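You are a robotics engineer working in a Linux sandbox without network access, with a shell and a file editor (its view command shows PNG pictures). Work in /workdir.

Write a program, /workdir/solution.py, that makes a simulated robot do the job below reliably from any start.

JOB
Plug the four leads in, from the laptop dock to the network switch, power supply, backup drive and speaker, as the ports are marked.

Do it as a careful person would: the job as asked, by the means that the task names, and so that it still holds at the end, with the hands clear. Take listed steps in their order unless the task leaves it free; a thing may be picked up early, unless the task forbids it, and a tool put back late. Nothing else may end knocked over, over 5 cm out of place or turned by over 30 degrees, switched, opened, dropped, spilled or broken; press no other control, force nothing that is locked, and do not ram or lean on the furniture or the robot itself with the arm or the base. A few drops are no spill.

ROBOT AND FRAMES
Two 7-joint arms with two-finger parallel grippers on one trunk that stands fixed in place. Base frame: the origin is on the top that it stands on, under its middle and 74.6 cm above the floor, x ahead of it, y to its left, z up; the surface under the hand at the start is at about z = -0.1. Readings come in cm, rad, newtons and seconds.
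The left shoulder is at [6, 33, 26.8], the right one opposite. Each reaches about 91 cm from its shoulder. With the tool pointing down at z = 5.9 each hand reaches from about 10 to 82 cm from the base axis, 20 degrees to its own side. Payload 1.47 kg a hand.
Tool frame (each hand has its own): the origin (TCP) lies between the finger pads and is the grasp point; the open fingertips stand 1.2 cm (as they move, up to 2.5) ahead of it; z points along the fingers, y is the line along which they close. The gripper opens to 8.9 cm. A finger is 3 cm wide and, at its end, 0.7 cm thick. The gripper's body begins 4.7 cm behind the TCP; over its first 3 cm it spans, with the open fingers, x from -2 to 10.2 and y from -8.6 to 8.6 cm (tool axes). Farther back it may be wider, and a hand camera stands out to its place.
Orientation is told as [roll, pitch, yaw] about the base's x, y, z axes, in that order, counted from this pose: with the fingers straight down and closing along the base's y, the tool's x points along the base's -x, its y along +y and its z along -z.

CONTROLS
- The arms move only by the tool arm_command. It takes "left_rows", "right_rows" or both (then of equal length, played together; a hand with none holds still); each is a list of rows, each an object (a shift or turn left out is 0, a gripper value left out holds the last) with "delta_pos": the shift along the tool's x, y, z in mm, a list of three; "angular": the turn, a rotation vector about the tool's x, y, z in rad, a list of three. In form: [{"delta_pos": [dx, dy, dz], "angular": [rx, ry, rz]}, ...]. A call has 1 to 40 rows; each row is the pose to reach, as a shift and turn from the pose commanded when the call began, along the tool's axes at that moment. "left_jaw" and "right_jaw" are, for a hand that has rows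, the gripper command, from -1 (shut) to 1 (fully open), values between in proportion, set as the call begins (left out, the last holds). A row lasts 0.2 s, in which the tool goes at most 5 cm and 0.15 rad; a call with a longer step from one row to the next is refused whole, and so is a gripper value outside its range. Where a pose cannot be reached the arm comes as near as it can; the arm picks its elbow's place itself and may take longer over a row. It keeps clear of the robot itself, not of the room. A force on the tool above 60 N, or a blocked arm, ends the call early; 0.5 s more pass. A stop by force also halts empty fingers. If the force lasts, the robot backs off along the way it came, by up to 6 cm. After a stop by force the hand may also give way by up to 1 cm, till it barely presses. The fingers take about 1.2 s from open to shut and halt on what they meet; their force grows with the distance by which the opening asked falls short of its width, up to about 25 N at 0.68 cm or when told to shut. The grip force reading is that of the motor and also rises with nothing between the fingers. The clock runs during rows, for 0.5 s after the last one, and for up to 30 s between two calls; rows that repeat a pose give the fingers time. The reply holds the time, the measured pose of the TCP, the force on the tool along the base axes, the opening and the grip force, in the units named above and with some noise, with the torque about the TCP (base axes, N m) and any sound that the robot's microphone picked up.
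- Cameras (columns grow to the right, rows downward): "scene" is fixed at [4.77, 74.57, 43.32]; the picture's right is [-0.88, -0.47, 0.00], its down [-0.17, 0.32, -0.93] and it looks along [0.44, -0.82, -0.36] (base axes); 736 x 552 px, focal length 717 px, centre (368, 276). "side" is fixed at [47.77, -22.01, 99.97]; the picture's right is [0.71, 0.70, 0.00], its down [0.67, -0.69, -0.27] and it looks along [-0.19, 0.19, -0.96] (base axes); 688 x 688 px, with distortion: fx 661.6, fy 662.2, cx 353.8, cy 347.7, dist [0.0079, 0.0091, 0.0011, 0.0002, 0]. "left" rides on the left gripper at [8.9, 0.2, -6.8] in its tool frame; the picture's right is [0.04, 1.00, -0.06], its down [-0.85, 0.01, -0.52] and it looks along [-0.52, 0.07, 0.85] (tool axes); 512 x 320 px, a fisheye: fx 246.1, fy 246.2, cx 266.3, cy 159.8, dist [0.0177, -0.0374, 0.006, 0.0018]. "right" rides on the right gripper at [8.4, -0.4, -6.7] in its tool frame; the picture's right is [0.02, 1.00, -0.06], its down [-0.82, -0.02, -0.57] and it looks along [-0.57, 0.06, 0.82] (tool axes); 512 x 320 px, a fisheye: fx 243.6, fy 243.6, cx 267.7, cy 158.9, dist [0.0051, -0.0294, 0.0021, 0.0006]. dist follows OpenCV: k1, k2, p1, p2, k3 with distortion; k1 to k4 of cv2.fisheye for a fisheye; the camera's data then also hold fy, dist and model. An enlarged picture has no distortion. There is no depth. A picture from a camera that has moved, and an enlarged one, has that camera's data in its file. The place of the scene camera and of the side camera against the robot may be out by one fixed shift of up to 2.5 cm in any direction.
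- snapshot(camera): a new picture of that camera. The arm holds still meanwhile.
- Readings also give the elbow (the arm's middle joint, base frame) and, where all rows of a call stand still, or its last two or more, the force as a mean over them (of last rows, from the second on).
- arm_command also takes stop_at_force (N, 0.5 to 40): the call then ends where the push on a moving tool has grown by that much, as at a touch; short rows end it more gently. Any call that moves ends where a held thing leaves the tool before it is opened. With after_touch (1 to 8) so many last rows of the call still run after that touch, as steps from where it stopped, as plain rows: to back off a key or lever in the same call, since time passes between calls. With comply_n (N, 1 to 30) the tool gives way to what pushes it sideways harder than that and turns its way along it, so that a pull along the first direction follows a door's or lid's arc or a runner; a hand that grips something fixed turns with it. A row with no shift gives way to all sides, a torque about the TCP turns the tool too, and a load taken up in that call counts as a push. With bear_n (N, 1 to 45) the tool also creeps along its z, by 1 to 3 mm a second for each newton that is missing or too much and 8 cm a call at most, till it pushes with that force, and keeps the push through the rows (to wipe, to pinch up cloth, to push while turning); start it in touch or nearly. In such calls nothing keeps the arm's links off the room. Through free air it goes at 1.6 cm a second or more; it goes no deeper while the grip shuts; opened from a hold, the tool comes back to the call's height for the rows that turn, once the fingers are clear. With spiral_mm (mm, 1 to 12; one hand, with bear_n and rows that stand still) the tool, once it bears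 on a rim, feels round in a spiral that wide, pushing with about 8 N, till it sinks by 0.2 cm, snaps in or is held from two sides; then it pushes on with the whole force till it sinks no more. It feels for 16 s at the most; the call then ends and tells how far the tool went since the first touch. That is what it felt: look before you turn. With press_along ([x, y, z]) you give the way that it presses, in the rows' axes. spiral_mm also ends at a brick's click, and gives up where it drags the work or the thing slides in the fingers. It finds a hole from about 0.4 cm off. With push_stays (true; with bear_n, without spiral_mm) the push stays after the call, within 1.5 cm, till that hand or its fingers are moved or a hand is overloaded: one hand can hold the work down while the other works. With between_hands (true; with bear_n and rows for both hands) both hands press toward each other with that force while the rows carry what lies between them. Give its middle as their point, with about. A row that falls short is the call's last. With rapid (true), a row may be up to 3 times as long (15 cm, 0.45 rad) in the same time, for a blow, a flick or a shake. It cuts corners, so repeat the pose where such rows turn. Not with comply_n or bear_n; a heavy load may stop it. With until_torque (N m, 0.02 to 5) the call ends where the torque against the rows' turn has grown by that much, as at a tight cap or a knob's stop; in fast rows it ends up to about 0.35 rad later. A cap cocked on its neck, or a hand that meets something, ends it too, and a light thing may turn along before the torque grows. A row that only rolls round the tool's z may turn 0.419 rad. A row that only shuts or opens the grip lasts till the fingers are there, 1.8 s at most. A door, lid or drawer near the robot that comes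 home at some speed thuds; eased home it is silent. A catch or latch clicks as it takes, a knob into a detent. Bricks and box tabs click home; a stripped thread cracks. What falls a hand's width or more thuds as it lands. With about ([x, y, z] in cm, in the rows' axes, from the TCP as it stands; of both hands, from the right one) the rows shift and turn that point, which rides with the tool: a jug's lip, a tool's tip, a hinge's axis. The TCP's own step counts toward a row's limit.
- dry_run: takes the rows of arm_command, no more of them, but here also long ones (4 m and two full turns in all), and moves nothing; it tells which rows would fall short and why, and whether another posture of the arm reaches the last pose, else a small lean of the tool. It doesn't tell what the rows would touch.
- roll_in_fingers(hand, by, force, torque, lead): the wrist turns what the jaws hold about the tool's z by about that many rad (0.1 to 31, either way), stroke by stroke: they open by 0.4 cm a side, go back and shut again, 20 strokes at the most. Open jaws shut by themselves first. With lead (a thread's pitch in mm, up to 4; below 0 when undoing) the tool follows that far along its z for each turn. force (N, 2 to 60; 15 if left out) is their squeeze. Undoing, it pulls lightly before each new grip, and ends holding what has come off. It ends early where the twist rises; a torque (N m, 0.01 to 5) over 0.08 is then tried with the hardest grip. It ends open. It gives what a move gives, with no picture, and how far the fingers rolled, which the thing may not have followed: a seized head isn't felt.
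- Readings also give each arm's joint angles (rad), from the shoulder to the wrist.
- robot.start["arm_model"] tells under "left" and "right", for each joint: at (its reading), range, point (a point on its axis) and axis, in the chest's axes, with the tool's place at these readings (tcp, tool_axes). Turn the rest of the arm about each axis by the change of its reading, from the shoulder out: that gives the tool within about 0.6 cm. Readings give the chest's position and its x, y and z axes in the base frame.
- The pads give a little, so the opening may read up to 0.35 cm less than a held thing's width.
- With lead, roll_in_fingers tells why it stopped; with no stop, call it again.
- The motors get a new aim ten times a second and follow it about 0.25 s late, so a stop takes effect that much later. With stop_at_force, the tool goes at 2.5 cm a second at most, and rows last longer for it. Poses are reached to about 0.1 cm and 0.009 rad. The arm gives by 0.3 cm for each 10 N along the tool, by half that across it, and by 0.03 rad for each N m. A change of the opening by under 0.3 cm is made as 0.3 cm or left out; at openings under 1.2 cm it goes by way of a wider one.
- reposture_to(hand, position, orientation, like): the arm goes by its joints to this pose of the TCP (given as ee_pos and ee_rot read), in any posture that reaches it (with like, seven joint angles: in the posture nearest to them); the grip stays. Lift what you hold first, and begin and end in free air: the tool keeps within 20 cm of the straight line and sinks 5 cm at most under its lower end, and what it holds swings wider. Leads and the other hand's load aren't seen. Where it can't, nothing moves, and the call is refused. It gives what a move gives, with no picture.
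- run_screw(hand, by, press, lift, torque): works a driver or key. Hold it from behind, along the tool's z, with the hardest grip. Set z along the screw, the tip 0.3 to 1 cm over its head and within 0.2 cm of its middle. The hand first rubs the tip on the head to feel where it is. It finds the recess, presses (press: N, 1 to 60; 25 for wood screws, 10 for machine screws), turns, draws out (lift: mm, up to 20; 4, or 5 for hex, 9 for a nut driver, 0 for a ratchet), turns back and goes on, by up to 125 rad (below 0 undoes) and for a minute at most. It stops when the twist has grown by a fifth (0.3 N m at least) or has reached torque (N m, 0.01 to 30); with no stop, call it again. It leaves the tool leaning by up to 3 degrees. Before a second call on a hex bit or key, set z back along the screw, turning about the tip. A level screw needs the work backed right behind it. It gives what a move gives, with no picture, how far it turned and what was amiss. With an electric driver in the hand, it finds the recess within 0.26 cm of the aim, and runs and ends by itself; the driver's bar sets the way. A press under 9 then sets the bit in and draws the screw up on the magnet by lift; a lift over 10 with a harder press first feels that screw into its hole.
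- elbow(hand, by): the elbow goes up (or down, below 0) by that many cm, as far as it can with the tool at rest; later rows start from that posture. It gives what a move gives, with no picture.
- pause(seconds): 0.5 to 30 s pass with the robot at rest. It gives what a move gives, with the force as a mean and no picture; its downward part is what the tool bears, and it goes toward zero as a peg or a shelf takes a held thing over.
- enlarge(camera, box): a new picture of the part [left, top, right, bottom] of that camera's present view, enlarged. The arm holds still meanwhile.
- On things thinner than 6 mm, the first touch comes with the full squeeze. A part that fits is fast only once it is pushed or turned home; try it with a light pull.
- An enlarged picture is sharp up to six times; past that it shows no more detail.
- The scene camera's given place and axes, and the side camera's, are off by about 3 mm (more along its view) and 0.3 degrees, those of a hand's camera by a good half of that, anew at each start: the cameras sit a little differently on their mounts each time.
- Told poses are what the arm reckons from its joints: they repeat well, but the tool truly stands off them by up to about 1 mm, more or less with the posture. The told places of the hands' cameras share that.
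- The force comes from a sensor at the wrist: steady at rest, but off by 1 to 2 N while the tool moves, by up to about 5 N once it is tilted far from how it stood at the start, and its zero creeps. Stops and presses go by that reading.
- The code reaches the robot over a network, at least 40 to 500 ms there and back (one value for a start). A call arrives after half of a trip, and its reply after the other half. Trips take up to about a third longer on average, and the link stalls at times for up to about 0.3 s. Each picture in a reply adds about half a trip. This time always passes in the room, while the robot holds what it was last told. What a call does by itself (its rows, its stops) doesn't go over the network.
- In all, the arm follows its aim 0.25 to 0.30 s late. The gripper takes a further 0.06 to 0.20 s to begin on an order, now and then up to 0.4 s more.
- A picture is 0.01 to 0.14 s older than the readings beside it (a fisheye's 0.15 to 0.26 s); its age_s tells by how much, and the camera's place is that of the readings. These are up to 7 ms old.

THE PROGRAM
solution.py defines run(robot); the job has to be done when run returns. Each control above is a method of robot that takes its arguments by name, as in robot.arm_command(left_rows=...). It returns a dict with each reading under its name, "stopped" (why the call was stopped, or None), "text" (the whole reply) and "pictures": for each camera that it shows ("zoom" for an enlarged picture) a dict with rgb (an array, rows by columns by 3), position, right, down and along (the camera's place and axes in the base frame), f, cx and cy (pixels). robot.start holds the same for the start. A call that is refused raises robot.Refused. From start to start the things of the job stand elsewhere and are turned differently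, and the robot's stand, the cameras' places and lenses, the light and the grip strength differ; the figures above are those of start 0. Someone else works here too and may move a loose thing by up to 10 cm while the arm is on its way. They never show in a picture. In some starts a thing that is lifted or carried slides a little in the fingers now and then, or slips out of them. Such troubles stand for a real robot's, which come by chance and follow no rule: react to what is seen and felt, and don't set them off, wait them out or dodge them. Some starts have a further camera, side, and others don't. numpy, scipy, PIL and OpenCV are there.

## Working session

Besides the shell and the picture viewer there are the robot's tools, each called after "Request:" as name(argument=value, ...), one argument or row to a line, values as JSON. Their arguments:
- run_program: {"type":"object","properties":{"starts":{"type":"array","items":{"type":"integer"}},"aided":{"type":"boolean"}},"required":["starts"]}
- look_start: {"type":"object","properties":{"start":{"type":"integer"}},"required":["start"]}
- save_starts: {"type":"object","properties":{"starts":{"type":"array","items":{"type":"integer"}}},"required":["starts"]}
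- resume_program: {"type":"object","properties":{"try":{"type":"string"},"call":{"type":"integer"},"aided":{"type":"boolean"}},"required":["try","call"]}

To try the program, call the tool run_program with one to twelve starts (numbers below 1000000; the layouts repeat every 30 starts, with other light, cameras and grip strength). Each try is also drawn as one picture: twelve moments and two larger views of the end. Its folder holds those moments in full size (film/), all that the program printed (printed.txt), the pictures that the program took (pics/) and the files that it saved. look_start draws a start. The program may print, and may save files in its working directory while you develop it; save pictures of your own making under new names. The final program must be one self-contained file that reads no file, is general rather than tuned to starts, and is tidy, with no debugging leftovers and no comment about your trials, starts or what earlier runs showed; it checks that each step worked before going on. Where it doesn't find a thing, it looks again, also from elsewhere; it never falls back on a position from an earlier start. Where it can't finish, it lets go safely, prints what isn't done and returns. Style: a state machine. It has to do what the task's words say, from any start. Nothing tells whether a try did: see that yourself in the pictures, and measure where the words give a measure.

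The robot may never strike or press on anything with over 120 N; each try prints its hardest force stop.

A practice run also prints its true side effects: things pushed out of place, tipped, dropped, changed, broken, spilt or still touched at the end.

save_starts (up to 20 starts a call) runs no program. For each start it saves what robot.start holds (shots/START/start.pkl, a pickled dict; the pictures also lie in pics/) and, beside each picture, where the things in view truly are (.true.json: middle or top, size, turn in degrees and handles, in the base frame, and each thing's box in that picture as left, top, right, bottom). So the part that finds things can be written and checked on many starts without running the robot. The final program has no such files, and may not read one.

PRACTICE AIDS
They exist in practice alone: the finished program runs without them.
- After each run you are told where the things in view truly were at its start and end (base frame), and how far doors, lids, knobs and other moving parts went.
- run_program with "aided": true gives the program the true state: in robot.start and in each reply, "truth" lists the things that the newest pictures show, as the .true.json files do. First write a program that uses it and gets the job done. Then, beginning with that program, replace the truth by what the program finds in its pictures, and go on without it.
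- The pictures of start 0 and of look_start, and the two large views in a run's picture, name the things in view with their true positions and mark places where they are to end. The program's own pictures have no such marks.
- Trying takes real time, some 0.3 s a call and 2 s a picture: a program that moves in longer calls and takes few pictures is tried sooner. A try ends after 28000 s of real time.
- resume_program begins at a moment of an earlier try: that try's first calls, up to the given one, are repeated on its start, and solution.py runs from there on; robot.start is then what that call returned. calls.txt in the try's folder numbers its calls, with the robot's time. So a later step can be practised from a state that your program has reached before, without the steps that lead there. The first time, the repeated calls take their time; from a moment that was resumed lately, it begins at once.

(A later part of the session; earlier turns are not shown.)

```bash
cd /workdir && cat parts/p1_geometry.py parts/p2_ports.py
```

```text
"""Plug the four leads in between the laptop dock and the devices beside it.

The hand cameras read the labels over the ports and find the plugs.  Each plug
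is pinched by its body, felt into its port, pushed home and tried with a light
pull.  Lengths are in cm, angles in rad and forces in N, in the base frame.
"""
from dataclasses import dataclass
from enum import Enum, auto
from functools import lru_cache
from itertools import permutations, product

import cv2
import numpy as np
from scipy import ndimage
from scipy.optimize import least_squares, minimize
from scipy.spatial.transform import Rotation

# ------------------------------------------------------------------ geometry

UP = np.array([0.0, 0.0, 1.0])
FINGERS_DOWN = np.diag([-1.0, 1.0, -1.0])
CORNERS = np.array([(x, y, z) for x in (-1, 1) for y in (-1, 1) for z in (-1, 1)], float)


def ahead(yaw):
    return np.array([np.cos(yaw), np.sin(yaw), 0.0])


def leftward(yaw):
    return ahead(yaw + np.pi / 2)


def level_axes(yaw):
    """Rows: ahead, left and up of something that faces this way."""
    return np.array([ahead(yaw), leftward(yaw), UP])


def wrap(angle):
    return (angle + np.pi) % (2 * np.pi) - np.pi


def unit(vector):
    return vector / np.linalg.norm(vector)


def level_distance(a, b):
    return np.linalg.norm(np.asarray(a)[..., :2] - np.asarray(b)[..., :2], axis=-1)


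def make_pose(position, yaw, lean=0.0, roll=0.0):
    """The position and orientation of a tool that faces yaw, its wrist leant back and rolled to the left."""
    return np.append(position, Rotation.from_euler("yxz", [-lean, -roll, yaw]).as_euler("xyz"))


def shifted(pose, shift):
    return pose + np.append(shift, [0, 0, 0])


def tool_axes(pose):
    """Columns: the tool's x, y and z."""
    return Rotation.from_euler("xyz", pose[3:]).as_matrix() @ FINGERS_DOWN


def from_tool(pose, points):
    return pose[:3] + np.asarray(points) @ tool_axes(pose).T


def to_tool(pose, points):
    return (points - pose[:3]) @ tool_axes(pose)


def pose_putting(tool_point, place, *angles):
    """The pose that brings this point of the tool to that place."""
    return make_pose(place - from_tool(make_pose(np.zeros(3), *angles), tool_point), *angles)


def blur(image, sigma):
    return cv2.GaussianBlur(image, (0, 0), sigma) if sigma > 0.3 else image


def box_points(low, high, spacing):
    """A lattice of points on the faces of a box."""
    ticks = [np.linspace(a, b, int(np.ceil((b - a) / spacing)) + 1) for a, b in zip(low, high)]
    points = np.stack(np.meshgrid(*ticks), -1).reshape(-1, 3)
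    return points[((points == low) | (points == high)).any(1)]


class View:
    """An enlarged, undistorted picture with its camera."""

    def __init__(self, picture, correction=0.0):
        self.rgb = np.asarray(picture["rgb"], np.float32)
        self.grey = self.rgb.mean(2)
        self.eye = np.asarray(picture["position"], float) + correction
        self.axes = np.array([picture[k] for k in ("right", "down", "along")], float)
        self.focal = picture["f"]
        self.centre = np.array([picture["cx"], picture["cy"]])

    def project(self, points):
        local = (points - self.eye) @ self.axes.T
        return local[..., :2] / np.maximum(local[..., 2:], 0.1) * self.focal + self.centre

    def shows(self, points, margin=0):
        pixels = self.project(points)
        return ((pixels >= margin) & (pixels < np.array(self.grey.shape[::-1]) - 1 - margin)).all(-1)

    def at_height(self, pixels, z):
        flat = (np.asarray(pixels, float) - self.centre) / self.focal
        rays = flat @ self.axes[:2] + self.axes[2]
        return self.eye + rays * (z - self.eye[2]) / np.minimum(rays[..., 2:], -0.2)

    def smoothed(self, image, point, cell):
        """The image, blurred for sampling on a grid of this cell size near the point."""
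        return blur(image, 0.4 * cell * self.focal / np.linalg.norm(point - self.eye))

    def sample(self, image, points):
        pixels = self.project(points).astype(np.float32)
        return cv2.remap(image, pixels, None, cv2.INTER_LINEAR, borderMode=cv2.BORDER_REPLICATE)


# ---------------------------------------------------------------- the things

@dataclass(frozen=True)
class Lead:
    """A kind of lead, with its plugs, its ports and the device at its far end."""
    name: str
    device: str
    device_size: tuple      # depth, width, height
    label: str
    letter_height: float
    hole: tuple             # width, height
    body: tuple             # the plug's length, width, height
    tip: float              # length of the part that enters the port
    is_round: bool
    hue: tuple              # weights of log red, green, blue that set it off from the desk

    @property
    def is_black(self):
        return max(self.hue) < 0


LEADS = (
    Lead("network", "network switch", (6.6, 9.4, 5.5), "NET", 0.778, (1.29, 0.92),
         (2.8, 1.5, 1.3), 1.3, False, (0.7, 0.3, -1.0)),
    Lead("power", "power supply", (11.0, 7.8, 5.5), "POWER", 0.599, (0.67, 0.67),
         (3.0, 1.2, 1.2), 0.9, True, (-0.34, -0.33, -0.33)),
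    Lead("drive", "backup drive", (12.5, 6.2, 10.0), "DRIVE", 0.748, (1.32, 0.57),
         (3.0, 1.7, 1.0), 0.9, False, (-0.8, -0.2, 1.0)),
    Lead("sound", "speaker", (8.5, 8.8, 15.1), "SOUND", 0.630, (0.47, 0.47),
         (2.8, 1.2, 1.2), 1.4, True, (-0.6, 1.0, -0.4)),
)
HUES = np.float32([lead.hue for lead in LEADS if not lead.is_black]).T
DOCK = "laptop dock"
DOCK_SIZE = (7.5, 19.4, 6.1)
PORT_HEIGHT = 3.0           # over the desk
LABEL_RISE = 1.72           # from a port's middle to its label's
RIM = 0.06
BOOT, BOOT_WIDTH = 0.9, 0.6   # the sleeve between a plug and its cord
CORD_RADIUS = 0.2


@dataclass
class Block:
    """An upright box, given by the middle of its lower front edge."""
    foot: np.ndarray
    yaw: float
    size: tuple

    def corners(self, margin=0.0):
        depth, width, height = self.size
        low, high = np.array([0, -width / 2, 0]), np.array([depth, width / 2, height])
        return self.foot + box_points(low - margin, high + margin, 1e3) @ level_axes(self.yaw)

    def distance(self, points):
        """From its faces; below zero inside."""
        half = np.array(self.size) / 2
        beyond = abs((points - self.foot) @ level_axes(self.yaw).T - half * [1, 0, 1]) - half
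        return np.linalg.norm(np.maximum(beyond, 0), axis=-1) + np.minimum(beyond.max(-1), 0)


FULL_OPENING = 8.9
FINGER_HALF = 1.55          # half a finger's width
FINGER_THICK = 0.75
FINGER_END = 2.48           # ahead of the TCP, when nearly shut
FINGERTIPS = np.array([0, 0, FINGER_END])
HEEL = np.array([FINGER_HALF, 0, FINGER_END])       # their lowest corner when the wrist leans back


def hand_boxes(opening):
    """The gripper as boxes (low, high) in its tool frame."""
    inner = opening / 2
    back = 1.3 * (opening / FULL_OPENING) ** 2
    one_side = [
        ((-FINGER_HALF, inner, -1.6 - back), (FINGER_HALF, inner + FINGER_THICK, FINGER_END - back)),
        ((-0.9, inner, -1.6 - back), (0.9, inner + 1.25, 1.9 - back)),
        ((-1.4, inner, -2.6 - back), (1.4, inner + 1.8, -1.2 - back)),
        ((-1.4, 0.5, -4.7), (1.4, inner + 3.2, -2.6 - back)),
        ((-0.8, 4.0, -7.7), (0.8, min(inner + 5.4, 8.6), -4.0)),
    ]
    other_side = [((a[0], -b[1], a[2]), (b[0], -a[1], b[2])) for a, b in one_side]
    return one_side + other_side + [
        ((-2.25, -5.1, -7.7), (2.3, 5.1, -4.7)),         # body
        ((-3.2, -5.1, -12.0), (3.2, 5.1, -7.7)),
        ((-4.2, -5.3, -24.0), (4.2, 5.3, -12.0)),
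        ((-5.35, -2.6, -12.2), (-3.0, 2.6, -7.7)),      # housing on its front
        ((7.6, -2.2, -10.2), (11.6, 2.2, -5.9)),        # camera
    ]


@lru_cache(maxsize=None)
def hand_points(opening):
    return np.vstack([box_points(np.array(low), np.array(high), 0.8 if high[2] > -4.5 else 1.6)
                      for low, high in hand_boxes(opening)])


def opening_hand():
    return np.vstack([hand_points(opening) for opening in (2.0, FULL_OPENING)])
# ------------------------------------------------------------ reading ports

def arc(x, y, rx, ry, first, last):
    angles = np.radians(np.linspace(first, last, 14))
    return list(zip(x + rx * np.cos(angles), y + ry * np.sin(angles)))


# Bold sans-serif capitals as an advance and strokes, in letter heights.
STEM = [(0.2, 0), (0.2, 1)]
BOWL = [(0.2, 0.92)] + arc(0.56, 0.68, 0.26, 0.24, 90, -90) + [(0.2, 0.44)]
LETTERS = {
    "D": (1.05, [STEM, [(0.2, 0.92)] + arc(0.48, 0.5, 0.4, 0.42, 90, -90) + [(0.2, 0.08)]]),
    "E": (0.97, [STEM] + [[(0.2, y), (0.8, y)] for y in (0.08, 0.5, 0.92)]),
    "I": (0.40, [STEM]),
    "N": (1.05, [[(0.19, 0), (0.19, 1), (0.86, 0), (0.86, 1)]]),
    "O": (1.13, [arc(0.565, 0.5, 0.4, 0.43, 0, 360)]),
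    "P": (0.97, [STEM, BOWL]),
    "R": (1.05, [STEM, [(1.06 * x, y) for x, y in BOWL], [(0.62, 0.44), (0.9, 0)]]),
    "S": (0.97, [arc(0.48, 0.72, 0.31, 0.21, 20, 270) + arc(0.48, 0.29, 0.34, 0.22, 90, -165)]),
    "T": (0.89, [[(0.44, 0), (0.44, 1)], [(0.09, 0.92), (0.8, 0.92)]]),
    "U": (1.05, [[(0.19, 1)] + arc(0.52, 0.39, 0.33, 0.32, 180, 360) + [(0.85, 1)]]),
    "V": (0.97, [[(0.12, 1), (0.485, 0), (0.85, 1)]]),
    "W": (1.37, [[(0.1, 1), (0.37, 0), (0.685, 1), (1.0, 0), (1.27, 1)]]),
}
FACE_WIDE, FACE_TOP, FACE_BOTTOM = 1.9, 2.35, -0.8


@lru_cache(maxsize=None)
def port_pattern(lead, cell):
    """A grid (right, up) over a port's face, and its label, rim and hole drawn on it."""
    right = np.arange(-FACE_WIDE, FACE_WIDE + cell / 2, cell)
    up = np.arange(FACE_TOP, FACE_BOTTOM, -cell)
    fine = 0.01
    x, y = np.meshgrid(np.arange(-FACE_WIDE, FACE_WIDE + cell, fine), np.arange(FACE_TOP, FACE_BOTTOM, -fine))
    text = np.zeros(x.shape, np.uint8)
    size = lead.letter_height
    pen = -sum(LETTERS[letter][0] for letter in lead.label) / 2
    for letter in lead.label:
        advance, strokes = LETTERS[letter]
        for stroke in strokes:
            line = (np.array(stroke) + [pen, -0.5]) * [size, -size] + [FACE_WIDE, FACE_TOP - LABEL_RISE]
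            cv2.polylines(text, [np.int32(np.round(line / fine))], False, 1, round(0.18 * size / fine))
        pen += advance
    text[abs(y - LABEL_RISE) > size / 2] = 0
    if lead.is_round:
        outside = np.hypot(x, y) - lead.hole[0] / 2
    else:
        outside = np.maximum(abs(x) - lead.hole[0] / 2, abs(y) - lead.hole[1] / 2)
    every = round(cell / fine)
    layers = [blur(np.float32(layer), 0.6 * every)[::every, ::every][:len(up), :len(right)]
              for layer in (text, (outside > 0) & (outside < RIM), outside <= 0)]
    return right, up, layers


def face_grid(middle, yaw, right, up):
    return middle - right[None, :, None] * leftward(yaw) + up[:, None, None] * UP


@dataclass(eq=False)
class Port:
    lead: Lead
    mouth: np.ndarray
    yaw: float              # the way in
    match: float
    device: str = ""
    plugged: bool = False
    tries: int = 0
    push: float = np.inf    # at which its plug snapped in


def without_cords(view):
    """The view's brightness, with the coloured cords painted out, for one may hang before a label."""
    tints = np.log(blur(view.rgb, 2.0) + 12) @ HUES
    around = cv2.resize(ndimage.median_filter(tints[::10, ::10], (11, 11, 1)), tints.shape[1::-1])
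    cords = tints > np.maximum(around, 0.15) + 0.55
    return cv2.inpaint(np.sqrt(view.grey), cv2.dilate(np.uint8(cords.any(2)), np.ones((7, 7))), 2, cv2.INPAINT_NS)


def fit_port(view, brightness, port):
    """Move a port until its label and rim agree best with the view."""
    cell = 0.05
    right, up, layers = port_pattern(port.lead, cell)
    image = view.smoothed(brightness, port.mouth, cell)

    def detail(layer):
        return (blur(layer, 0.8) - blur(layer, 0.22 / cell)).ravel()

    basis = np.array([detail(layer) for layer in layers]).T
    inverse = np.linalg.pinv(basis)

    def seen_and_drawn(pose):
        seen = detail(view.sample(image, face_grid(pose[:3], pose[3], right, up)))
        seen /= np.linalg.norm(seen) + 1e-6
        return seen, basis @ (inverse @ seen)

    def misfit(pose):
        return np.subtract(*seen_and_drawn(pose))

    def slopes(pose):
        steps = np.eye(4) * cell / 3
        return np.array([misfit(pose + s) - misfit(pose - s) for s in steps]).T * 1.5 / cell

    best = least_squares(misfit, [*port.mouth, port.yaw], slopes, ftol=1e-4, max_nfev=25).x
    seen, drawn = seen_and_drawn(best)
    is_label = np.repeat(up > LABEL_RISE / 2, len(right))
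    match = min(np.nan_to_num(np.corrcoef(seen[part], drawn[part])[0, 1]) for part in (is_label, ~is_label))
    return Port(port.lead, best[:3], best[3], float(match))


def find_ports(view):
    """The labelled ports that a slanting view of the devices shows."""
    cell = 0.06
    middle = view.at_height(np.array(view.grey.shape[::-1]) / 2, PORT_HEIGHT)
    brightness = without_cords(view)
    image = view.smoothed(brightness, middle, cell)
    right, up = np.arange(-18, 18, cell), np.arange(2.6, -2.6, -cell)
    guesses = []
    for yaw in np.arange(-0.42, 0.43, 0.14):
        sight = (middle - view.eye) * [1, 1, 0]
        sight /= max(sight @ ahead(yaw), 0.3 * np.linalg.norm(sight))
        for distance in 11 * 1.11 ** np.arange(13):
            origin = view.eye * [1, 1, 0] + sight * distance + UP * (PORT_HEIGHT + LABEL_RISE)
            grid = face_grid(origin, yaw, right, up)
            strip = view.sample(image, grid)
            for lead in LEADS:
                _, rows, layers = port_pattern(lead, cell)
                score = abs(cv2.matchTemplate(strip, layers[0][rows > 1.1], cv2.TM_CCOEFF_NORMED))
                for _ in range(2):
                    _, best, _, (col, row) = cv2.minMaxLoc(score)
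                    mouth = grid[row, col] - leftward(yaw) * FACE_WIDE - UP * FACE_TOP
                    if best > 0.5 and view.shows(mouth):
                        guesses.append(Port(lead, mouth, yaw, best))
                    score[:, max(col - 50, 0):col + 50] = 0
    ports, tried = [], []
    for guess in sorted(guesses, key=lambda p: -p.match):
        rivals = ports + [p for p in tried if p.lead is guess.lead]
        apart = 2.0 * view.focal / np.linalg.norm(guess.mouth - view.eye)
        if any(np.linalg.norm(view.project(p.mouth) - view.project(guess.mouth)) < apart for p in rivals):
            continue
        tried.append(guess)
        port = fit_port(view, brightness, guess)
        if port.match > 0.7 and abs(port.mouth[2] - PORT_HEIGHT) < 2.0 and abs(port.yaw) < 0.7:
            ports.append(port)
        if len(tried) - len(ports) > 5:
            break
    return ports
```

```bash
cd /workdir && cat parts/p3_plugs.py parts/p4_hand.py
```

```text
# ------------------------------------------------------------ finding plugs

LIKELY, SURE = 0.55, 0.74     # a plug's match
CORD_STEP = 0.5
CORD_BENDS = np.array([-1.3, -0.95, -0.6, -0.3, -0.15, 0, 0.15, 0.3, 0.6, 0.95, 1.3])      # where it leaves a plug


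@dataclass
class Plug:
    lead: Lead
    middle: np.ndarray      # of its body
    yaw: float              # the way its tip points
    match: float

    def along(self, distance):
        return self.middle + ahead(self.yaw) * distance

    @property
    def front(self):
        return self.along(self.lead.body[0] / 2)

    @property
    def tail(self):
        return self.along(-self.lead.body[0] / 2 - BOOT)


def squash(rise):
    return rise / np.hypot(rise, 0.22)


def crisp_edges(image, faint):
    """Two layers that tell the direction of the image's sharp edges, whichever side is the brighter."""
    detail = np.atleast_3d(blur(image, 0.6) - blur(image, 1.5))
    doubled = ((np.gradient(detail, axis=0) + 1j * np.gradient(detail, axis=1)) ** 2).mean(2)
    doubled /= abs(doubled) + faint ** 2
    return np.float32(np.dstack([doubled.real, doubled.imag]))


def ring(x, radius):
    angles = np.linspace(0, 2 * np.pi, 16, endpoint=False)
    return np.stack([np.full(16, x), radius * np.cos(angles), radius * np.sin(angles)], 1)


def edge_points(outline, spacing):
    """Points round a convex outline that runs anticlockwise, with their outward normals."""
    sides = np.roll(outline, -1, 0) - outline
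    lengths = np.linalg.norm(sides, axis=1) + 1e-9
    ends = np.cumsum(lengths)
    walked = np.arange(spacing / 2, ends[-1], spacing)
    side = np.searchsorted(ends, walked)
    heading = sides[side] / lengths[side, None]
    return outline[side] + heading * (walked - ends[side] + lengths[side])[:, None], heading[:, ::-1] * [1, -1]


def plug_outline(lead, yaw, sight):
    """A plug's edge as cast along the line of sight onto its level.

    Gives points, their outward normals, and weights that average them into
    the body's two flanks, its front and the boot.
    """
    half = np.array(lead.body) / 2
    if lead.is_round:
        body = np.vstack([ring(-half[0], half[1]), ring(half[0], half[1])])
    else:
        body = CORNERS * (half - [0, 0, 0.08])
    boot = np.vstack([ring(-half[0], 0.36), ring(-half[0] - BOOT, 0.25)])
    cast = level_axes(yaw) @ np.vstack([np.eye(2), -sight[:2] / sight[2]])
    (body, body_normals), (boot, boot_normals) = (
        edge_points(cv2.convexHull(np.float32(solid @ cast))[:, 0], 0.15) for solid in (body, boot))
    points, normals = np.vstack([body, boot]), np.vstack([body_normals, boot_normals])
    on_body = np.arange(len(points)) < len(body)
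    off_body = ((points[:, None] - body) * body_normals).sum(-1).max(1) > 0.08
    forward, left = level_axes(yaw)[:2, :2] @ normals.T
    parts = np.array([on_body & (left > 0.7), on_body & (left < -0.7),
                      on_body & (forward > 0.7), off_body & (abs(left) > 0.8)])
    return points, normals, (parts / np.maximum(parts.sum(1, keepdims=True), 1)).T


class DeskMap:
    """A view laid flat just over the desk, with what has each lead's colour."""

    def __init__(self, view, desk, hiding, is_desk, cell):
        self.view, self.desk, self.cell = view, desk, cell
        self.level = desk + 0.55
        rows, cols = view.grey.shape
        corners = view.at_height([[0, 0], [cols, 0], [0, rows], [cols, rows]], self.level)[:, :2]
        self.origin = np.maximum(corners.min(0), view.eye[:2] - 45)
        end = np.minimum(corners.max(0), view.eye[:2] + 45)
        x, y = np.meshgrid(*(np.arange(a, b, cell) for a, b in zip(self.origin, end)), indexing="ij")
        grid = np.stack([x, y, np.full_like(x, self.level)], -1)

        hidden = np.zeros(view.grey.shape, np.uint8)
        for solid in hiding:
            if ((solid - view.eye) @ view.axes[2]).min() > 1:
                cv2.fillConvexPoly(hidden, cv2.convexHull(np.int32(view.project(solid))), 255)
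        self.seen = view.shows(grid) & is_desk(grid) & (view.sample(hidden, grid) == 0)

        logs = np.log(view.sample(blur(view.rgb, 0.7), grid) + 12)
        logs -= self.bare_desk(logs)
        self.tint = {lead: logs @ np.float32(lead.hue) for lead in LEADS}
        colourful = np.max([self.tint[lead] for lead in LEADS if not lead.is_black], 0)
        self.mask = {}
        for lead, tint in self.tint.items():
            if lead.is_black:
                tint -= np.maximum(colourful - 0.15, 0)
                shade = cv2.morphologyEx(np.where(self.seen, tint, 9), cv2.MORPH_OPEN, self.disc(1.0))
                found = (tint - shade > 0.25) & (tint > 0.25) & (colourful < 0.3)
            else:
                found = (tint >= colourful) & (tint > 0.28)
            self.mask[lead] = cv2.morphologyEx(np.uint8(found & self.seen), cv2.MORPH_OPEN, self.disc(0.11))
        coloured = np.max([self.mask[lead] for lead in LEADS if not lead.is_black], 0)
        self.unshaded = 1 - cv2.dilate(coloured, self.disc(0.5))        # where no other lead's shadow passes for the black one

    def disc(self, radius):
        return cv2.getStructuringElement(cv2.MORPH_ELLIPSE, (2 * round(radius / self.cell) + 1,) * 2)

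    def bare_desk(self, logs):
        """The desk's own shade, as it would be without the leads."""
        every = round(0.4 / self.cell)
        coarse, seen = logs[::every, ::every], self.seen[::every, ::every]
        usual = np.median(coarse[seen], 0) if seen.any() else 0
        bare = seen & (((coarse - usual) @ HUES).max(2) < 0.4)
        nearest = ndimage.distance_transform_edt(~bare, return_distances=False, return_indices=True)
        coarse = ndimage.median_filter(coarse[tuple(nearest)], (15, 15, 1))
        return cv2.resize(blur(coarse, 1.0), logs.shape[1::-1])

    def read(self, layer, points):
        where = np.moveaxis((points[..., :2] - self.origin) / self.cell, -1, 0)
        return ndimage.map_coordinates(layer, where, output=np.float32, order=1)

    def agreement(self, lead, middles, yaw, reach):
        """Up to 1 for each middle: how well a plug and the start of its cord fit there."""
        def tint(offsets):
            return self.read(self.tint[lead], middles[:, None] + offsets)

        sight = np.append(middles.mean(0), self.level) - self.view.eye
        points, normals, parts = plug_outline(lead, yaw, sight)
        rise = tint(points - normals * reach) - tint(points + normals * reach)
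        if lead.is_black and reach < 0.1:       # only crispness tells its edge from a shadow's
            slope = (tint(points - normals * 2.5 * reach) - tint(points + normals * 2.5 * reach)) / 2.5
            rise = 2.5 * abs(rise - slope) + 0.3 * rise
        edges = (squash(rise) * self.read(self.seen, middles[:, None] + points - normals * reach)) @ parts

        ways = np.stack([np.cos(yaw + CORD_BENDS), np.sin(yaw + CORD_BENDS)], 1)[:, None]
        cords = -ahead(yaw)[:2] * (lead.body[0] / 2 + BOOT) - ways * [[0.4], [0.8], [1.2]]
        ridges = self.ridge(lead, middles[:, None, None] + cords, ways).mean(2)
        ridge = (ridges * np.where(abs(CORD_BENDS) < 0.5, 1, 0.7)).max(1)
        signs = np.column_stack([edges, ridge])
        return 0.8 * signs.mean(1) + 0.2 * signs.min(1)

    def ridge(self, lead, points, ways):
        """Up to 1 where the lead's cord runs through the points along these ways."""
        aside = ways[..., ::-1] * [-0.45, 0.45]
        on, left, right = (self.read(self.tint[lead], points + aside * side) for side in (0, 1, -1))
        return squash(on - np.maximum(left, right)) * self.read(self.seen, points)

    def fit_plug(self, lead, near):
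        def best_of(middle, yaws, span, reach):
            shifts = np.stack(np.meshgrid(*[np.arange(-span, span + 0.01, reach)] * 2), -1).reshape(-1, 2)
            scores = np.array([self.agreement(lead, middle + shifts, yaw, reach) for yaw in yaws])
            turned, shifted = np.unravel_index(scores.argmax(), scores.shape)
            return np.append(middle + shifts[shifted], yaws[turned]), scores.max()

        pose, match = best_of(near, np.arange(-np.pi, np.pi, np.pi / 16), 1.0, 0.2)
        if match > 0.25:
            reach = 1.4 * self.cell
            pose, _ = best_of(pose[:2], pose[2] + np.linspace(-0.24, 0.24, 9), 0.45, reach)
            best = minimize(lambda p: -self.agreement(lead, p[None, :2], p[2], reach)[0], pose,
                            method="Nelder-Mead", options={"xatol": 0.004, "fatol": 0.002, "maxfev": 80,
                                                           "initial_simplex": pose + np.eye(4, 3) * 0.05})
            pose, match = best.x, -best.fun
        return Plug(lead, np.append(pose[:2], self.desk + lead.body[2] / 2), wrap(pose[2]), match)

    def plugs(self, lead):
        """The plugs of this lead that lie in view, the surest first."""
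        solid = cv2.morphologyEx(self.mask[lead], cv2.MORPH_CLOSE, self.disc(0.3))
        bulk = blur(np.float32(solid), 0.55 / self.cell)
        found = []
        for _ in range(7):
            _, most, _, (col, row) = cv2.minMaxLoc(bulk)
            if most < 0.5:
                break
            cv2.circle(bulk, (col, row), round(1.4 / self.cell), 0, -1)
            found.append(self.fit_plug(lead, self.origin + np.array([row, col]) * self.cell))
        if lead.is_black:
            coloured = [plug for other in LEADS if not other.is_black for plug in self.plugs(other)]
            found = [plug for plug in found if all(level_distance(plug.middle, c.middle) > 1.25 for c in coloured)]
        return distinct([plug for plug in found if plug.match > LIKELY])

    def cord(self, plug):
        """Points half a centimetre apart along the cord, from this plug as far as it can be followed."""
        bends = np.linspace(-0.3, 0.3, 7)
        start = self.view.at_height(self.view.project(plug.tail), self.level)
        paths, headings, scores = start[None, None, :2], np.array([plug.yaw + np.pi]), np.zeros(1)
        best, best_score = paths[0], 0.0
        while scores[0] > best_score - 3.5 and paths.shape[1] < 130:
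            headings = (headings[:, None] + bends).ravel()
            ways = np.stack([np.cos(headings), np.sin(headings)], 1)
            paths = np.repeat(paths, len(bends), axis=0)
            ends = paths[:, -1] + CORD_STEP * ways
            ridge = self.ridge(plug.lead, ends, ways).clip(0) * (self.read(self.unshaded, ends) if plug.lead.is_black else 1)
            scores = (scores[:, None] - 3 * bends ** 2).ravel() + ridge - 0.35
            order = np.argsort(-scores)
            cells = np.round(np.column_stack([ends / 0.15, headings / 0.15]))[order]
            kept = order[np.sort(np.unique(cells, axis=0, return_index=True)[1])[:60]]
            paths, headings, scores = np.hstack([paths, ends[:, None]])[kept], headings[kept], scores[kept]
            if scores[0] > best_score:
                best, best_score = paths[0], scores[0]
        return np.column_stack([best, np.full(len(best), self.desk)])

    def standoff(self, home):
        """How far a plug's shoulders stand behind those of this one; None if there are none."""
        (length, width, _), step = home.lead.body, 0.04
        out, aside = np.meshgrid(np.arange(-1.4, 3.0, step), np.arange(-1.7, 1.7, step), indexing="ij")
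        grid = home.along(-length / 2) + np.stack([-out, aside], -1) @ level_axes(home.yaw)[:2]
        half_width = np.interp(out, [-0.02, 0.02, BOOT - 0.02, BOOT + 0.02], [width / 2, 0.37, 0.28, CORD_RADIUS])
        drawn = crisp_edges(np.clip((half_width - abs(aside)) / step + 0.5, 0, 1), 0.3)[10:-42, 10:-10]
        seen = crisp_edges(np.log(self.view.sample(self.view.rgb, grid) + 12), 0.025)
        _, match, _, (_, row) = cv2.minMaxLoc(cv2.matchTemplate(seen, drawn, cv2.TM_CCOEFF_NORMED))
        return (row - 10) * step if match > 0.19 else None

    def clutter(self, lead, middle, yaw, half_length, half_width, dark=0.03):
        """The area that other leads cover in a rectangle; what is dark may be a shadow and counts for less."""
        along, across = np.meshgrid(np.arange(-half_length, half_length, 0.1), np.arange(-half_width, half_width, 0.1))
        points = middle + along[..., None] * ahead(yaw) + across[..., None] * leftward(yaw)
        dark = dark * self.read(self.unshaded, points)
        return 0.01 * sum((self.read(self.mask[other], points) * (dark if other.is_black else 1)).sum()
                          for other in LEADS if other is not lead)


def distinct(plugs):
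    """Of plugs that overlap, only the best."""
    def spine(plug):
        return np.linspace(plug.tail, plug.front, 8)

    kept = []
    for plug in sorted(plugs, key=lambda p: -p.match):
        if all(np.sort(level_distance(spine(plug)[:, None], spine(other)).min(1))[1] > 0.95 for other in kept):
            kept.append(plug)
    return kept
# ------------------------------------------------------------------ the hands

# Straight edges of a fully open finger, in the tool frame.
FINGER_EDGES = np.array([
    [(1.1, 4.45, 1.09), (-1.0, 4.45, 1.09)],        # the pad's end
    [(-1.43, 4.45, 0.6), (-1.43, 4.45, -1.1)],        # the pad's front
    [(1.55, 5.21, 0.85), (1.55, 5.21, -0.45)],        # the back of the plate behind it
    [(1.45, 4.85, 1.17), (1.45, 5.15, 1.17)],         # that plate's end
])


def camera_error(views, pose):
    """How far a hand's camera sits off its told place, from its views of the two fingers."""
    offsets = np.arange(-0.66, 0.67, 0.02)
    errors = np.stack(np.meshgrid(offsets, offsets, offsets), -1).reshape(-1, 3)
    across = np.arange(-1.0, 1.0, 0.01)
    score = -0.5 * (errors ** 2).sum(1)
    for view, side in zip(views, (-1, 1)):
        for first, last in from_tool(pose, FINGER_EDGES * [1, side, 1]):
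            normal = unit(np.cross(first - view.eye, last - view.eye))
            strip = view.sample(np.sqrt(view.rgb), np.linspace(first, last, 40) + across[:, None, None] * normal)
            step = np.linalg.norm(np.gradient(blur(strip, 1.6), axis=0), axis=2)
            score += np.interp(errors @ -(normal @ tool_axes(pose)), across, (step / (step + 0.3)).mean(1))
    return errors[score.argmax()]


class Setback(Exception):
    """A step did not work out."""


# Resting poses with their joint angles.  Unfolded, an arm reaches farther.  With its wrist folded over,
# the last joint is in mid-range while the hand faces ahead.  Both elbows stand to the left, away from the wall.
UNFOLDED = {"left": (make_pose([29, 34, 32], 1.0), [-2.6, 0.87, 2.7, 2.46, -0.3, 1.55, -2.1]),
            "right": (make_pose([28, -24, 32], -1.0), [0.02, -0.87, 0.23, 2.45, 0.17, 1.56, -1.98])}
FOLDED = {"left": (make_pose([26, 38, 28], 0.0), [-2.39, 0.57, 2.52, 2.31, 2.81, -1.33, 0.3]),
          "right": (make_pose([25, -23, 28], 0.0), [-0.92, -0.77, 0.78, 2.32, -2.63, -1.44, -0.37])}
ARM_GIVE = 0.015        # for each newton
STILL_ROWS = [{"delta_pos": [0, 0, 0]}] * 7
SHOULDERS = {"left": np.array([6.0, 33.0, 26.8]), "right": np.array([6.0, -33.0, 26.8])}


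def cramp(pose):
    """By how much the wrist comes nearer to a shoulder than is comfortable."""
    wrist = from_tool(pose, [0, 0, -24.7])
    return max(0.0, *(23 - level_distance(wrist, shoulder) for shoulder in SHOULDERS.values()))


def stretch(hand, pose):
    """By how much a folded wrist is farther out than it can hold the tool upright."""
    wrist = from_tool(pose, [0, 0, -24.7]) - SHOULDERS[hand.name]
    return np.hypot(max(level_distance(wrist, UP) - 33, 0), wrist[2] - 5) - 26


class Hand:
    """One arm with its gripper and camera."""

    def __init__(self, robot, name):
        self.robot, self.name = robot, name
        self.heard = set()
        self.note(robot.start)
        self.posture, self.rest = None, self.pose
        self.lens = View(robot.start["pictures"][name])
        self.eye = to_tool(self.pose, self.lens.eye)
        self.eye_axes = self.lens.axes @ tool_axes(self.pose)
        self.eye_error = np.zeros(3)

    def note(self, reply):
        self.pose = np.array([*reply[self.name + "_ee_pos"], *reply[self.name + "_ee_rot"]], float)
        self.elbow, self.joints = reply[self.name + "_elbow"], reply[self.name + "_joint angles"]
        self.opening, self.force = reply[self.name + "_opening"], np.array(reply[self.name + "_wrist_force"])
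        sounds = " ".join(line for line in reply["text"].splitlines() if line.startswith("heard"))
        self.heard |= {sound for sound in ("snap", "pop") if sound in sounds}
        return reply

    def rows(self, poses):
        return {self.name + "_rows": [
            {"delta_pos": (10 * to_tool(self.pose, pose[:3])).tolist(),
             "angular": Rotation.from_matrix(tool_axes(self.pose).T @ tool_axes(pose)).as_rotvec().tolist()}
            for pose in poses]}

    def command(self, poses, opening=None, **options):
        if opening is not None:
            options[self.name + "_jaw"] = 2 * opening / FULL_OPENING - 1
        return self.note(self.robot.arm_command(**self.rows(poses), **options))

    def reaches(self, *poses):
        """Whether it can come down to each of these poses in turn."""
        way = [pose for low in poses for pose in (shifted(low, 6 * UP), low)]
        return "fall short" not in self.robot.dry_run(**self.rows(way))["text"]

    def move(self, *poses, step=4.0, opening=None, guard=None):
        """Go through the poses; False if a push of guard newtons or the arm's reach ends it early."""
        path = [self.pose]
        for pose in poses:
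            change = pose - path[-1]
            count = np.ceil(max(np.linalg.norm(change[:3]) / step, np.linalg.norm(change[3:]) / 0.12))
            path += [*np.linspace(path[-1], pose, int(count) + 1)[1:], pose]
        options = {"stop_at_force": guard} if guard else {}
        for first in range(1, len(path), 40):
            part = path[first:first + 40]
            reply = self.command(part, opening, **options)
            if reply["stopped"] or np.linalg.norm((part[-1] - self.pose) * [1, 1, 1, 10, 10, 10]) > 0.9:
                return False
        self.mind_elbow()
        return True

    def bear(self, force, point, rows, **options):
        return self.note(self.robot.arm_command(
            **{self.name + "_rows": rows}, bear_n=round(np.linalg.norm(force), 1), about=point.tolist(),
            press_along=(unit(force) @ tool_axes(self.pose)).tolist(), **options))

    def ease_in(self, force, point):
        """Push with this force at a point of the tool, and let that point find its own way."""
        self.bear(force, point, STILL_ROWS, comply_n=2)

    def feel_for_hole(self, force, point):
        """Feel round with this point of the tool; True if it ends in a hole."""
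        reply = self.bear(force, point, STILL_ROWS, comply_n=30, spiral_mm=4)
        return "it sank and bears again" in reply["text"]

    def press(self, force, point, rock=0.0):
        """Push firmly at a point of the tool, taking out the sideways strain of the last push.

        To rock, the wrist leans back about that point by this angle, then a little ahead, and returns.
        """
        sideways = self.force - unit(force) * (self.force @ unit(force))
        relief = (10 * ARM_GIVE * sideways @ tool_axes(self.pose)).tolist()
        leans = np.interp(range(1, 15), [0, 5, 11, 13], [0, rock, -0.03, 0]).tolist() if rock else [0] * 7
        self.bear(force, point, [{"delta_pos": relief, "angular": [0, -lean, 0]} for lean in leans], comply_n=30)

    def mind_elbow(self):
        """Keep the wrist folded, for once it straightens out the elbow swings over to the wall."""
        shoulder = SHOULDERS[self.name]
        to_left = np.cross(unit(self.pose[:3] - shoulder), self.elbow - shoulder)[2]
        if self.posture is FOLDED and self.joints[5] > -0.5 and to_left > 1.5:
            self.note(self.robot.elbow(hand=self.name, by=-3))

    def shift(self, by, **options):
        return self.move(shifted(self.pose, by), **options)

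    def set_opening(self, opening):
        self.command([self.pose] * 3, opening)

    def take_posture(self, posture):
        if posture is not self.posture:
            pose, joints = posture[self.name]
            self.note(self.robot.reposture_to(hand=self.name, position=pose[:3].tolist(),
                                              orientation=pose[3:].tolist(), like=joints))
            self.posture, self.rest = posture, pose

    def look(self, point, radius):
        """An enlarged view of what lies within the radius of the point."""
        local = self.eye_axes @ (to_tool(self.pose, point) - self.eye)
        middle = self.lens.centre + self.lens.focal * np.arccos(unit(local)[2]) * unit(local[:2] + 1e-9)
        half = min(round(self.lens.focal * np.arctan(radius / np.linalg.norm(local))), 125)
        col, row = np.clip(middle, half, np.array(self.lens.grey.shape[::-1]) - half).astype(int).tolist()
        reply = self.robot.enlarge(camera=self.name, box=[col - half, row - half, col + half, row + half])
        return View(reply["pictures"]["zoom"], tool_axes(self.pose) @ self.eye_error)

    def calibrate(self):
        self.set_opening(FULL_OPENING)
        views = [self.look(from_tool(self.pose, [0.3, 4.6 * side, 0.8]), 2.3) for side in (-1, 1)]
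        self.eye_error = self.eye_error + camera_error(views, self.pose)

    def solids(self):
        """The corners of the gripper's parts that stand in its camera's view."""
        return [from_tool(self.pose, box_points(np.array(low) - 0.1, np.array(high) + 0.1, 1e3))
                for low, high in hand_boxes(self.opening) if high[2] > -4.0]
```

```bash
cd /workdir && cat parts/p5_desk.py dev/spy.py dev/lib.py dev/p.sh dev/show.py dev/c.py dev/holds.py
```

```text
# ------------------------------------------------------------------- the desk

@dataclass(frozen=True)
class Grip:
    """A way for the fingers to stand astride a plug's body or boot."""
    gap: float              # from its front to theirs
    lean: float
    depth: float = 0.0      # by which they reach below it
    rock: float = 0.15      # the angle by which the plug may be rocked in its port
    is_firm: bool = True

    def pose(self, plug, roll=0.0):
        from_heel = [self.gap + 2 * FINGER_HALF * np.cos(self.lean), 0, plug.lead.body[2] / 2 + self.depth]
        front = HEEL + to_tool(make_pose(np.zeros(3), 0, self.lean), from_heel)
        return pose_putting(front, plug.front, plug.yaw, self.lean, roll)

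    def width(self, lead):
        return lead.body[1] if self.gap < lead.body[0] else BOOT_WIDTH


# For a plug on the desk, and for one that sits in its port.  The later ones suit taller devices.
GRIPS = Grip(0.5, 0.0), Grip(1.3, 0.0), Grip(2.95, 0.07, is_firm=False)
SECOND_GRIPS = Grip(3.0, 0.13, 0.6, rock=0.06), Grip(2.8, 0.25, 1.0, rock=0.05)


def plug_points(plug):
    half = np.array(plug.lead.body) / 2
    return plug.middle + box_points(-half, half + [plug.lead.tip, 0, 0], 1.0) @ level_axes(plug.yaw)


def plug_at(port, gap=0.0):
    """A plug on a port's axis, its body this far from the device."""
    return Plug(port.lead, port.mouth - ahead(port.yaw) * (gap + port.lead.body[0] / 2), port.yaw, 1.0)


def plug_ending(lead, end, earlier):
    """A supposed plug at the end of a cord that comes from an earlier point."""
    x, y, _ = end - earlier
    yaw = np.arctan2(y, x)
    return Plug(lead, end + ahead(yaw) * (lead.body[0] / 2 + BOOT) + UP * lead.body[2] / 2, yaw, 0.0)


class Desk:
    """The row of devices with its ports, and the room that it leaves for the hands."""

    def __init__(self, pairs):
        """Pairs: the two ports of each lead.  The dock's are those that stand closest together."""
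        on_dock = min(product(*pairs), key=lambda ports: np.std([port.mouth[1] for port in ports]))
        self.ports = [port for pair in pairs for port in sorted(pair, key=lambda p: p not in on_dock)]
        for port in self.ports:
            port.device = DOCK if port in on_dock else port.lead.device
        x, y, z = np.array([port.mouth for port in self.ports]).T
        self.yaw = -np.arctan(np.polyfit(y, x, 1)[0])
        for port in self.ports:
            port.yaw = self.yaw
        self.origin = np.mean([port.mouth for port in on_dock], 0)
        self.touches = []
        self.set_height(np.median(z) - PORT_HEIGHT)
        sideways = [self.local(port.mouth)[1] for port in self.ports]
        self.span = min(sideways), max(sideways)

    def under(self, point):
        return np.append(point[:2], self.height)

    def local(self, points):
        """Behind the devices' faces, to the left of the dock's middle and over the desk."""
        return (points - self.origin) @ level_axes(self.yaw).T

    def before(self, point, distance):
        return self.under(point) - ahead(self.yaw) * distance

    def ends(self, lead):
        return [port for port in self.ports if port.lead is lead]

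    def is_desk(self, points):
        behind, sideways, _ = np.moveaxis(self.local(points), -1, 0)
        return (behind < 19) & (points[..., 0] > 0) & (sideways > self.span[0] - 24) & (sideways < self.span[1] + 16)

    def devices(self):
        return [Block(self.origin, self.yaw, DOCK_SIZE)] + [
            Block(self.under(port.mouth), self.yaw, port.lead.device_size) for port in self.ports if port.device != DOCK]

    def blocks(self, but=None):
        """What stands on the desk: devices, the robot and the plugs in their ports (but this one)."""
        blocks = self.devices() + [Block(self.under([-10, 0]), 0.0, (18, 16, 10))]
        blocks += [Block(self.under(shoulder - [8.3, 0, 0]), 0.0, (16.6, 16.6, 1.2)) for shoulder in SHOULDERS.values()]
        for port in self.ports:
            if port.plugged and port is not but:
                length, width, height = port.lead.body
                blocks.append(Block(plug_at(port).tail - UP * height / 2, self.yaw, (length + BOOT, width, height)))
        return blocks

    def clearance(self, pose, points, but=None):
        """Between these points of the tool and whatever stands in the way of them from above."""
        points = from_tool(pose, points)
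        behind, sideways, _ = self.local(points).T
        gaps = [19 - behind.max(), sideways.min() - self.span[0] + 24]
        for block in self.blocks(but):
            if level_distance(block.foot, pose) < 36:
                gaps.append(block.distance(np.maximum(points, [-np.inf, -np.inf, block.foot[2] + 0.3])).min())
        return min(gaps)

    def route(self, start, goal, points, lowest=7.0):
        """Up, across and down to the goal, no higher than these points of the tool need."""
        margin = min(1.2, *(self.clearance(end, points) - 0.1 for end in (start, goal)))
        for height in self.height + np.arange(lowest, 23.0):
            first, second = (shifted(end, UP * max(height - end[2], 0)) for end in (start, goal))
            count = 2 + int(level_distance(start, goal) / 1.5 + np.linalg.norm(goal[3:] - start[3:]) / 0.2)
            if all(self.clearance(pose, points) > margin for pose in np.linspace(first, second, count)):
                return first, second, goal
        raise Setback("no clear way")

    def grip_for(self, port, grips, room):
        """The first of these grips that leaves so much room between the hand and the port's device."""
        return max(grips, key=lambda grip: min(self.clearance(grip.pose(plug_at(port)), hand_points(1.5), port), room))

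    def room_over(self, pose, least):
        """The lowest pose over this one in which the hand has room to open."""
        poses = [shifted(pose, UP * rise) for rise in range(least, 24)]
        return next((pose for pose in poses if self.clearance(pose, opening_hand()) > 0.6), poses[-1])

    def seated_pose(self, port, grip):
        """The hand with a plug home in the port; a round plug is rolled as far as the arm needs."""
        rolls = np.linspace(0, 0.7, 8) if port.lead.is_round else [0.0]
        return min((grip.pose(plug_at(port), roll) for roll in rolls), key=cramp)

    def felt(self, height):
        """Go by the height at which the fingers have touched the desk."""
        self.touches.append(height)
        self.set_height(np.percentile(self.touches, 30))

    def set_height(self, height):
        self.height = self.origin[2] = height
        for port in self.ports:
            port.mouth[2] = height + PORT_HEIGHT

    def viewpoint(self, hand, point, yaw, slant, distance, lean):
        """A pose whose camera looks down at the point, slanting ahead, from as near as there is room."""
        sight = ahead(yaw) * np.sin(slant) - UP * np.cos(slant)
        for further in range(20):
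            pose = pose_putting(hand.eye, point - sight * (distance + further), yaw, lean)
            if self.clearance(pose, hand_points(FULL_OPENING)) > 1.2:
                return pose
        raise Setback("no room to look")

    def chart(self, hand, point, radius, port=None):
        """Map the desk round a point, or the level of the plug in a port."""
        hiding = hand.solids() + [block.corners(0.05) for block in self.blocks(but=port)]
        level = port.mouth[2] - 0.55 if port else self.height
        return DeskMap(hand.look(point, radius), level, hiding, self.is_desk, 0.1 if radius > 9 else 0.04)


# ======== development wrapper ========
import pickle as _pk, time as _t, traceback as _tb
np.set_printoptions(precision=2,suppress=True,linewidth=200)
_out=open('trace.txt','w'); _print=print; _msgs=[]
def print(*a,**k):
    _print(*a,**k,file=_out)
    if _tb.extract_stack()[-2].name in('run','report')[:1 if ONLY else 2]: _msgs.append(' '.join(map(str,a)))
class Spy:
    def __init__(s,r): s.r=r; s.start=r.start; s.Refused=r.Refused; s.n=0; s.log=[]; s.state=''; s.clock=0; s.truth=None; s.seq=''
    def __getattr__(s,name):
        def f(**k):
            s.n+=1; o=getattr(s.r,name)(**k); s.clock=o.get('clock',s.clock)
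            if name=='enlarge':
                q=dict(o['pictures']['zoom']); h=[h for h in s.job.hands if h.name==k['camera']][0]
                s.truth=o.get('truth'); q.update(rgb=cv2.imencode('.jpg',q['rgb'],[1,97])[1],tag=s.state,cam=h.name,pose=h.pose,open=h.opening,err=h.eye_error,truth=s.truth,n=s.n); s.log.append(q)
            elif name=='dry_run':
                if 'short' in o['text']: print('   dry',o['text'][:170])
            else:
                h='left' if 'left_rows' in k or k.get('hand')=='left' else 'right'
                ex=[l[:150] for l in o['text'].split('\n') if not l.startswith(('left','right','chest','clock','truth','hardest','stops so'))]
                d=s.job.desk; p=np.array(o[h+'_ee_pos']); F=np.array(o[h+'_wrist_force'])
                if d and s.state in('carry','enter_port','push_home'):
                    p=level_axes(d.yaw)@(p-d.seated_pose(s.job.port,s.job.grip)[:3]); F=level_axes(d.yaw)@F
                print('   ',s.n,h[0],p,np.array(o[h+'_ee_rot']),F,o[h+'_opening'],*[a[0].replace('s','g')+str(b) for a,b in k.items() if a in('bear_n','stop_at_force','by','spiral_mm')],'ROCK'*('bear_n' in k and len(k[h+'_rows'])>7),'E%.0f J%.1f,%.1f'%(o[h+'_elbow'][1],o[h+'_joint angles'][3],o[h+'_joint angles'][5]) if h=='right' else '',*ex)
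            return o
        return f
def _wrap(cls,name,after):
    g=getattr(cls,name)
    def f(self,*a,**k):
        o=g(self,*a,**k); after(self,o,*a,**k); return o
    setattr(cls,name,f)
def _pl(p): return f'{p.lead.name[0]} {p.middle[:2]} {p.yaw:.2f} m{p.match:.2f}'
def run(robot):
    S=Spy(robot); job=S.job=Job(S); t0=_t.process_time()
    for st in State:
        if st.name!='DONE':
            def mk(n,g):
                def f():
                    S.state=n; p=job.port; S.seq+={'free_plug':'F','fetch_plug':'T','follow_cord':'C','regrip':'R','pick':'.'}.get(n,'')+(p.lead.name[0] if n=='enter_port' else '')
                    if n=='find_plug' and (S.clock>LIMIT or S.n>900): return State.WITHDRAW
                    print(f'== {n} call {S.n} t {S.clock:.0f} pic {len(S.log)}',*((p.lead.name,p.device) if p and n!='find_plug' else ()))
                    o=g()
                    if n=='get_ready': print('  cam',[h.eye_error for h in job.hands])
                    if n=='read_ports' and ONLY:
                        for k,q in enumerate(job.desk.ports): q.tries=0 if k in ONLY else 99
                        job.round=ROUNDS
                    if n=='read_ports': print('  desk',job.desk.height,job.desk.yaw,job.desk.origin,np.array([[*job.desk.local(p.mouth),p.match] for p in job.desk.ports]).T)
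                    if n=='pick': print('  touch',np.array(job.desk.touches))
                    return o
                return f
            setattr(job,st.name.lower(),mk(st.name.lower(),getattr(job,st.name.lower())))
    def ch(self,o,hand,point,radius,port=None):
        S.log[-1]['chart']=dict(hiding=hand.solids()+[b.corners(.05) for b in self.blocks(but=port)],desk=o.desk,cell=o.cell,origin=self.origin,yaw=self.yaw,span=self.span,seat=port and (port.lead.name,port.mouth),lead=job.plug and job.plug.lead.name)
        o.pic=len(S.log)-1
    _wrap(Desk,'chart',ch)
    _wrap(DeskMap,'plugs',lambda m,o,lead:_tb.extract_stack()[-3].name in('<listcomp>','plugs') or print('  pic',m.pic,*map(_pl,o),sep=' | '))
    _wrap(DeskMap,'standoff',lambda m,o,home:print('  seat',home.lead.name,o and round(o,2)))
    _wrap(DeskMap,'cord',lambda m,o,*a:S.log[m.pic].update(cord=o))
    _wrap(DeskMap,'clutter',lambda m,o,*a,**k:S.state=='sight_plug' and print('  clutter %.2f'%o))
    g_=find_ports
    def fp(v):
        o=g_(v)
        if S.state=='gauge_port': print('  gauge',*[(p.lead.name,job.desk.local(p.mouth),round(p.match,2)) for p in o if p.lead is job.port.lead])
        return o
    globals()['find_ports']=fp
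    try: job.run()
    finally:
        print('END t %.0f cpu %.0f'%(S.clock,_t.process_time()-t0))
        if job.desk: print('WANT',*['%.1f,%.1f'%tuple(plug_at(p).along((p.lead.tip-BOOT)/2)[:2]) for p in sorted(job.desk.ports,key=lambda p:LEADS.index(p.lead))],'z%.1f'%(job.desk.height+3))
        _print(S.seq); _print('; '.join(f'{m} x{_msgs.count(m)}' for m in dict.fromkeys(_msgs)).replace(' x1;',';')); _out.close()
        _pk.dump(S.log,open('log.pkl','wb'))
import glob,sys
sys.path.insert(0,'/workdir/dev')
for _f in sorted(glob.glob('/workdir/parts/p*.py')): exec(compile(open(_f).read(),_f,'exec'))
import data,time,pickle
from sheet import sheet
np.set_printoptions(precision=2,suppress=True,linewidth=200)
def chart_of(q):
    c=q['chart']; v=View(q,tool_axes(q['pose'])@q['err'])
    d=Desk.__new__(Desk); d.origin=c['origin']; d.yaw=c['yaw']; d.span=c['span']
    return DeskMap(v,c['desk'],c['hiding'],d.is_desk,c['cell'])
def chart_img(m,plugs=(),size=420):
    a,b=np.meshgrid(np.arange(m.seen.shape[0]),np.arange(m.seen.shape[1]),indexing='ij')
    g=np.stack([m.origin[0]+a*m.cell,m.origin[1]+b*m.cell,a*0+m.level],-1)
    i=np.uint8(255*(m.view.sample(m.view.rgb,g)/255)**.8)[:,:,::-1].copy()
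    j=np.zeros_like(i); j[m.seen]=128
    for l,c in zip(LEADS,((0,255,255),(255,255,255),(255,0,0),(0,255,0))): j[m.mask[l]>0]=c
    for p in plugs:
        P=lambda x:tuple(np.int32((x[:2]-m.origin)/m.cell)[::-1].tolist())
        cv2.line(i,P(p.tail),P(p.front),(0,0,255),1); cv2.circle(i,P(p.front),3,(0,0,255),1)
    k=size/max(i.shape); return [cv2.resize(x[::-1,::-1],None,fx=k,fy=k,interpolation=cv2.INTER_AREA) for x in(i,j)]
def R(s): return data.load(glob.glob(f'/workdir/runs/{s}')[0])
#!/bin/bash
# p.sh run from to
sed -E 's/hardest press of base, trunk or arm so far: ([0-9]+) N//; s/stops so far: [0-9]+, the hardest at [0-9]+ N//; s/stopped in row ([0-9]+) \((left|right) hand\): /STOP\1 /; s/the force on the tool changed by as much.*/touch/; s/; the commanded pose.*//; s/.stop_at_force.: /g/; s/the (left|right) tool went since the first touch/went/; s/ +/ /g; s/\{\}//' /workdir/runs/${1/_/_start}/trace.txt | sed -n "${2:-1},${3:-\$}p"
import sys,pickle,cv2,numpy as np
sys.path.insert(0,'/workdir/dev')
from sheet import sheet
run=sys.argv[1]; import data,glob; L=data.load(glob.glob(f'/workdir/runs/{run}*')[0])
idx=eval(sys.argv[2]); cols=int(sys.argv[3]); w=int(sys.argv[4]) if len(sys.argv)>4 else None
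g=float(sys.argv[5]) if len(sys.argv)>5 else 1
ims=[]
for k in idx:
    i=L[k]['rgb'][:,:,::-1].copy(); i=(255*(i/255.)**g).astype(np.uint8); cv2.putText(i,f"{k} {L[k]['tag']}",(5,22),0,0.7,(0,255,255),2); ims.append(i)
cv2.imwrite('/workdir/out/show.png',sheet(ims,cols,w))
exec(open('/workdir/dev/lib.py').read())
ims=[]
for a in sys.argv[1:]:
    r,ks=a.split(':'); L=R(r.replace('_','_start'))
    for k in eval(ks+','):
        m=chart_of(L[k]); P=[p for l in LEADS for p in m.plugs(l)]
        print(a,k,*[f'{p.lead.name[0]} {p.middle[:2]} {p.yaw:.2f} m{p.match:.2f}' for p in P],sep=' | ')
        ims+=chart_img(m,P,380)
cv2.imwrite('/workdir/out/show.png',sheet(ims,4,None))
import sys,re; sys.path[:0]=['/workdir','/workdir/dev']
from lib import *
run=sys.argv[1].replace('_','_start'); L=R(run); T=open(f'/workdir/runs/{run}/trace.txt').read(); ims=[]
for k,b in enumerate(b for b in T.split('== ') if b.startswith('free_plug')):
    if len(sys.argv)>2 and str(k) not in sys.argv[2].split(','): continue
    q=L[int(re.search(r'pic (\d+)',b)[1])]; m=chart_of(q); g=[l for l in b.split('\n') if 'g7.0' in l or 'g3.5' in l]
    if g: p,r=[np.array(x.split(),float) for x in re.findall(r'\[([^]]*)\]',g[-1])[:2]]
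    else: p,r=q['cord'][0],np.zeros(3)
    S=16; a,c=np.meshgrid(np.arange(10,-10,-1/S),np.arange(10,-10,-1/S),indexing='ij'); G=np.stack([p[0]+a,p[1]+c,a*0+m.desk+.2],-1)
    i=np.uint8(255*(m.view.sample(m.view.rgb,G)/255)**.8)[:,:,::-1].copy(); P=lambda x:np.int32((10-(np.array(x)[...,:2]-p[:2]))*S)[...,::-1].copy()
    for x in q.get('cord',[]): cv2.circle(i,tuple(P(x).tolist()),1,(0,0,255),-1)
    for s in(-1,1): cv2.polylines(i,[P(from_tool(np.r_[p,r],[(-1.55,.83*s,2.4),(1.55,.83*s,2.4),(1.55,1.6*s,2.4),(-1.55,1.6*s,2.4)]))],1,(255,255,255))
    cv2.putText(i,f'{k} z{p[2]-m.desk-2.42:.1f}',(3,14),0,.5,(0,255,255)); ims.append(i)
while len(ims)%4: ims.append(0*ims[0])
cv2.imwrite('/workdir/out/show.png',np.vstack([np.hstack(ims[k:k+4]) for k in range(0,len(ims),4)]))
```

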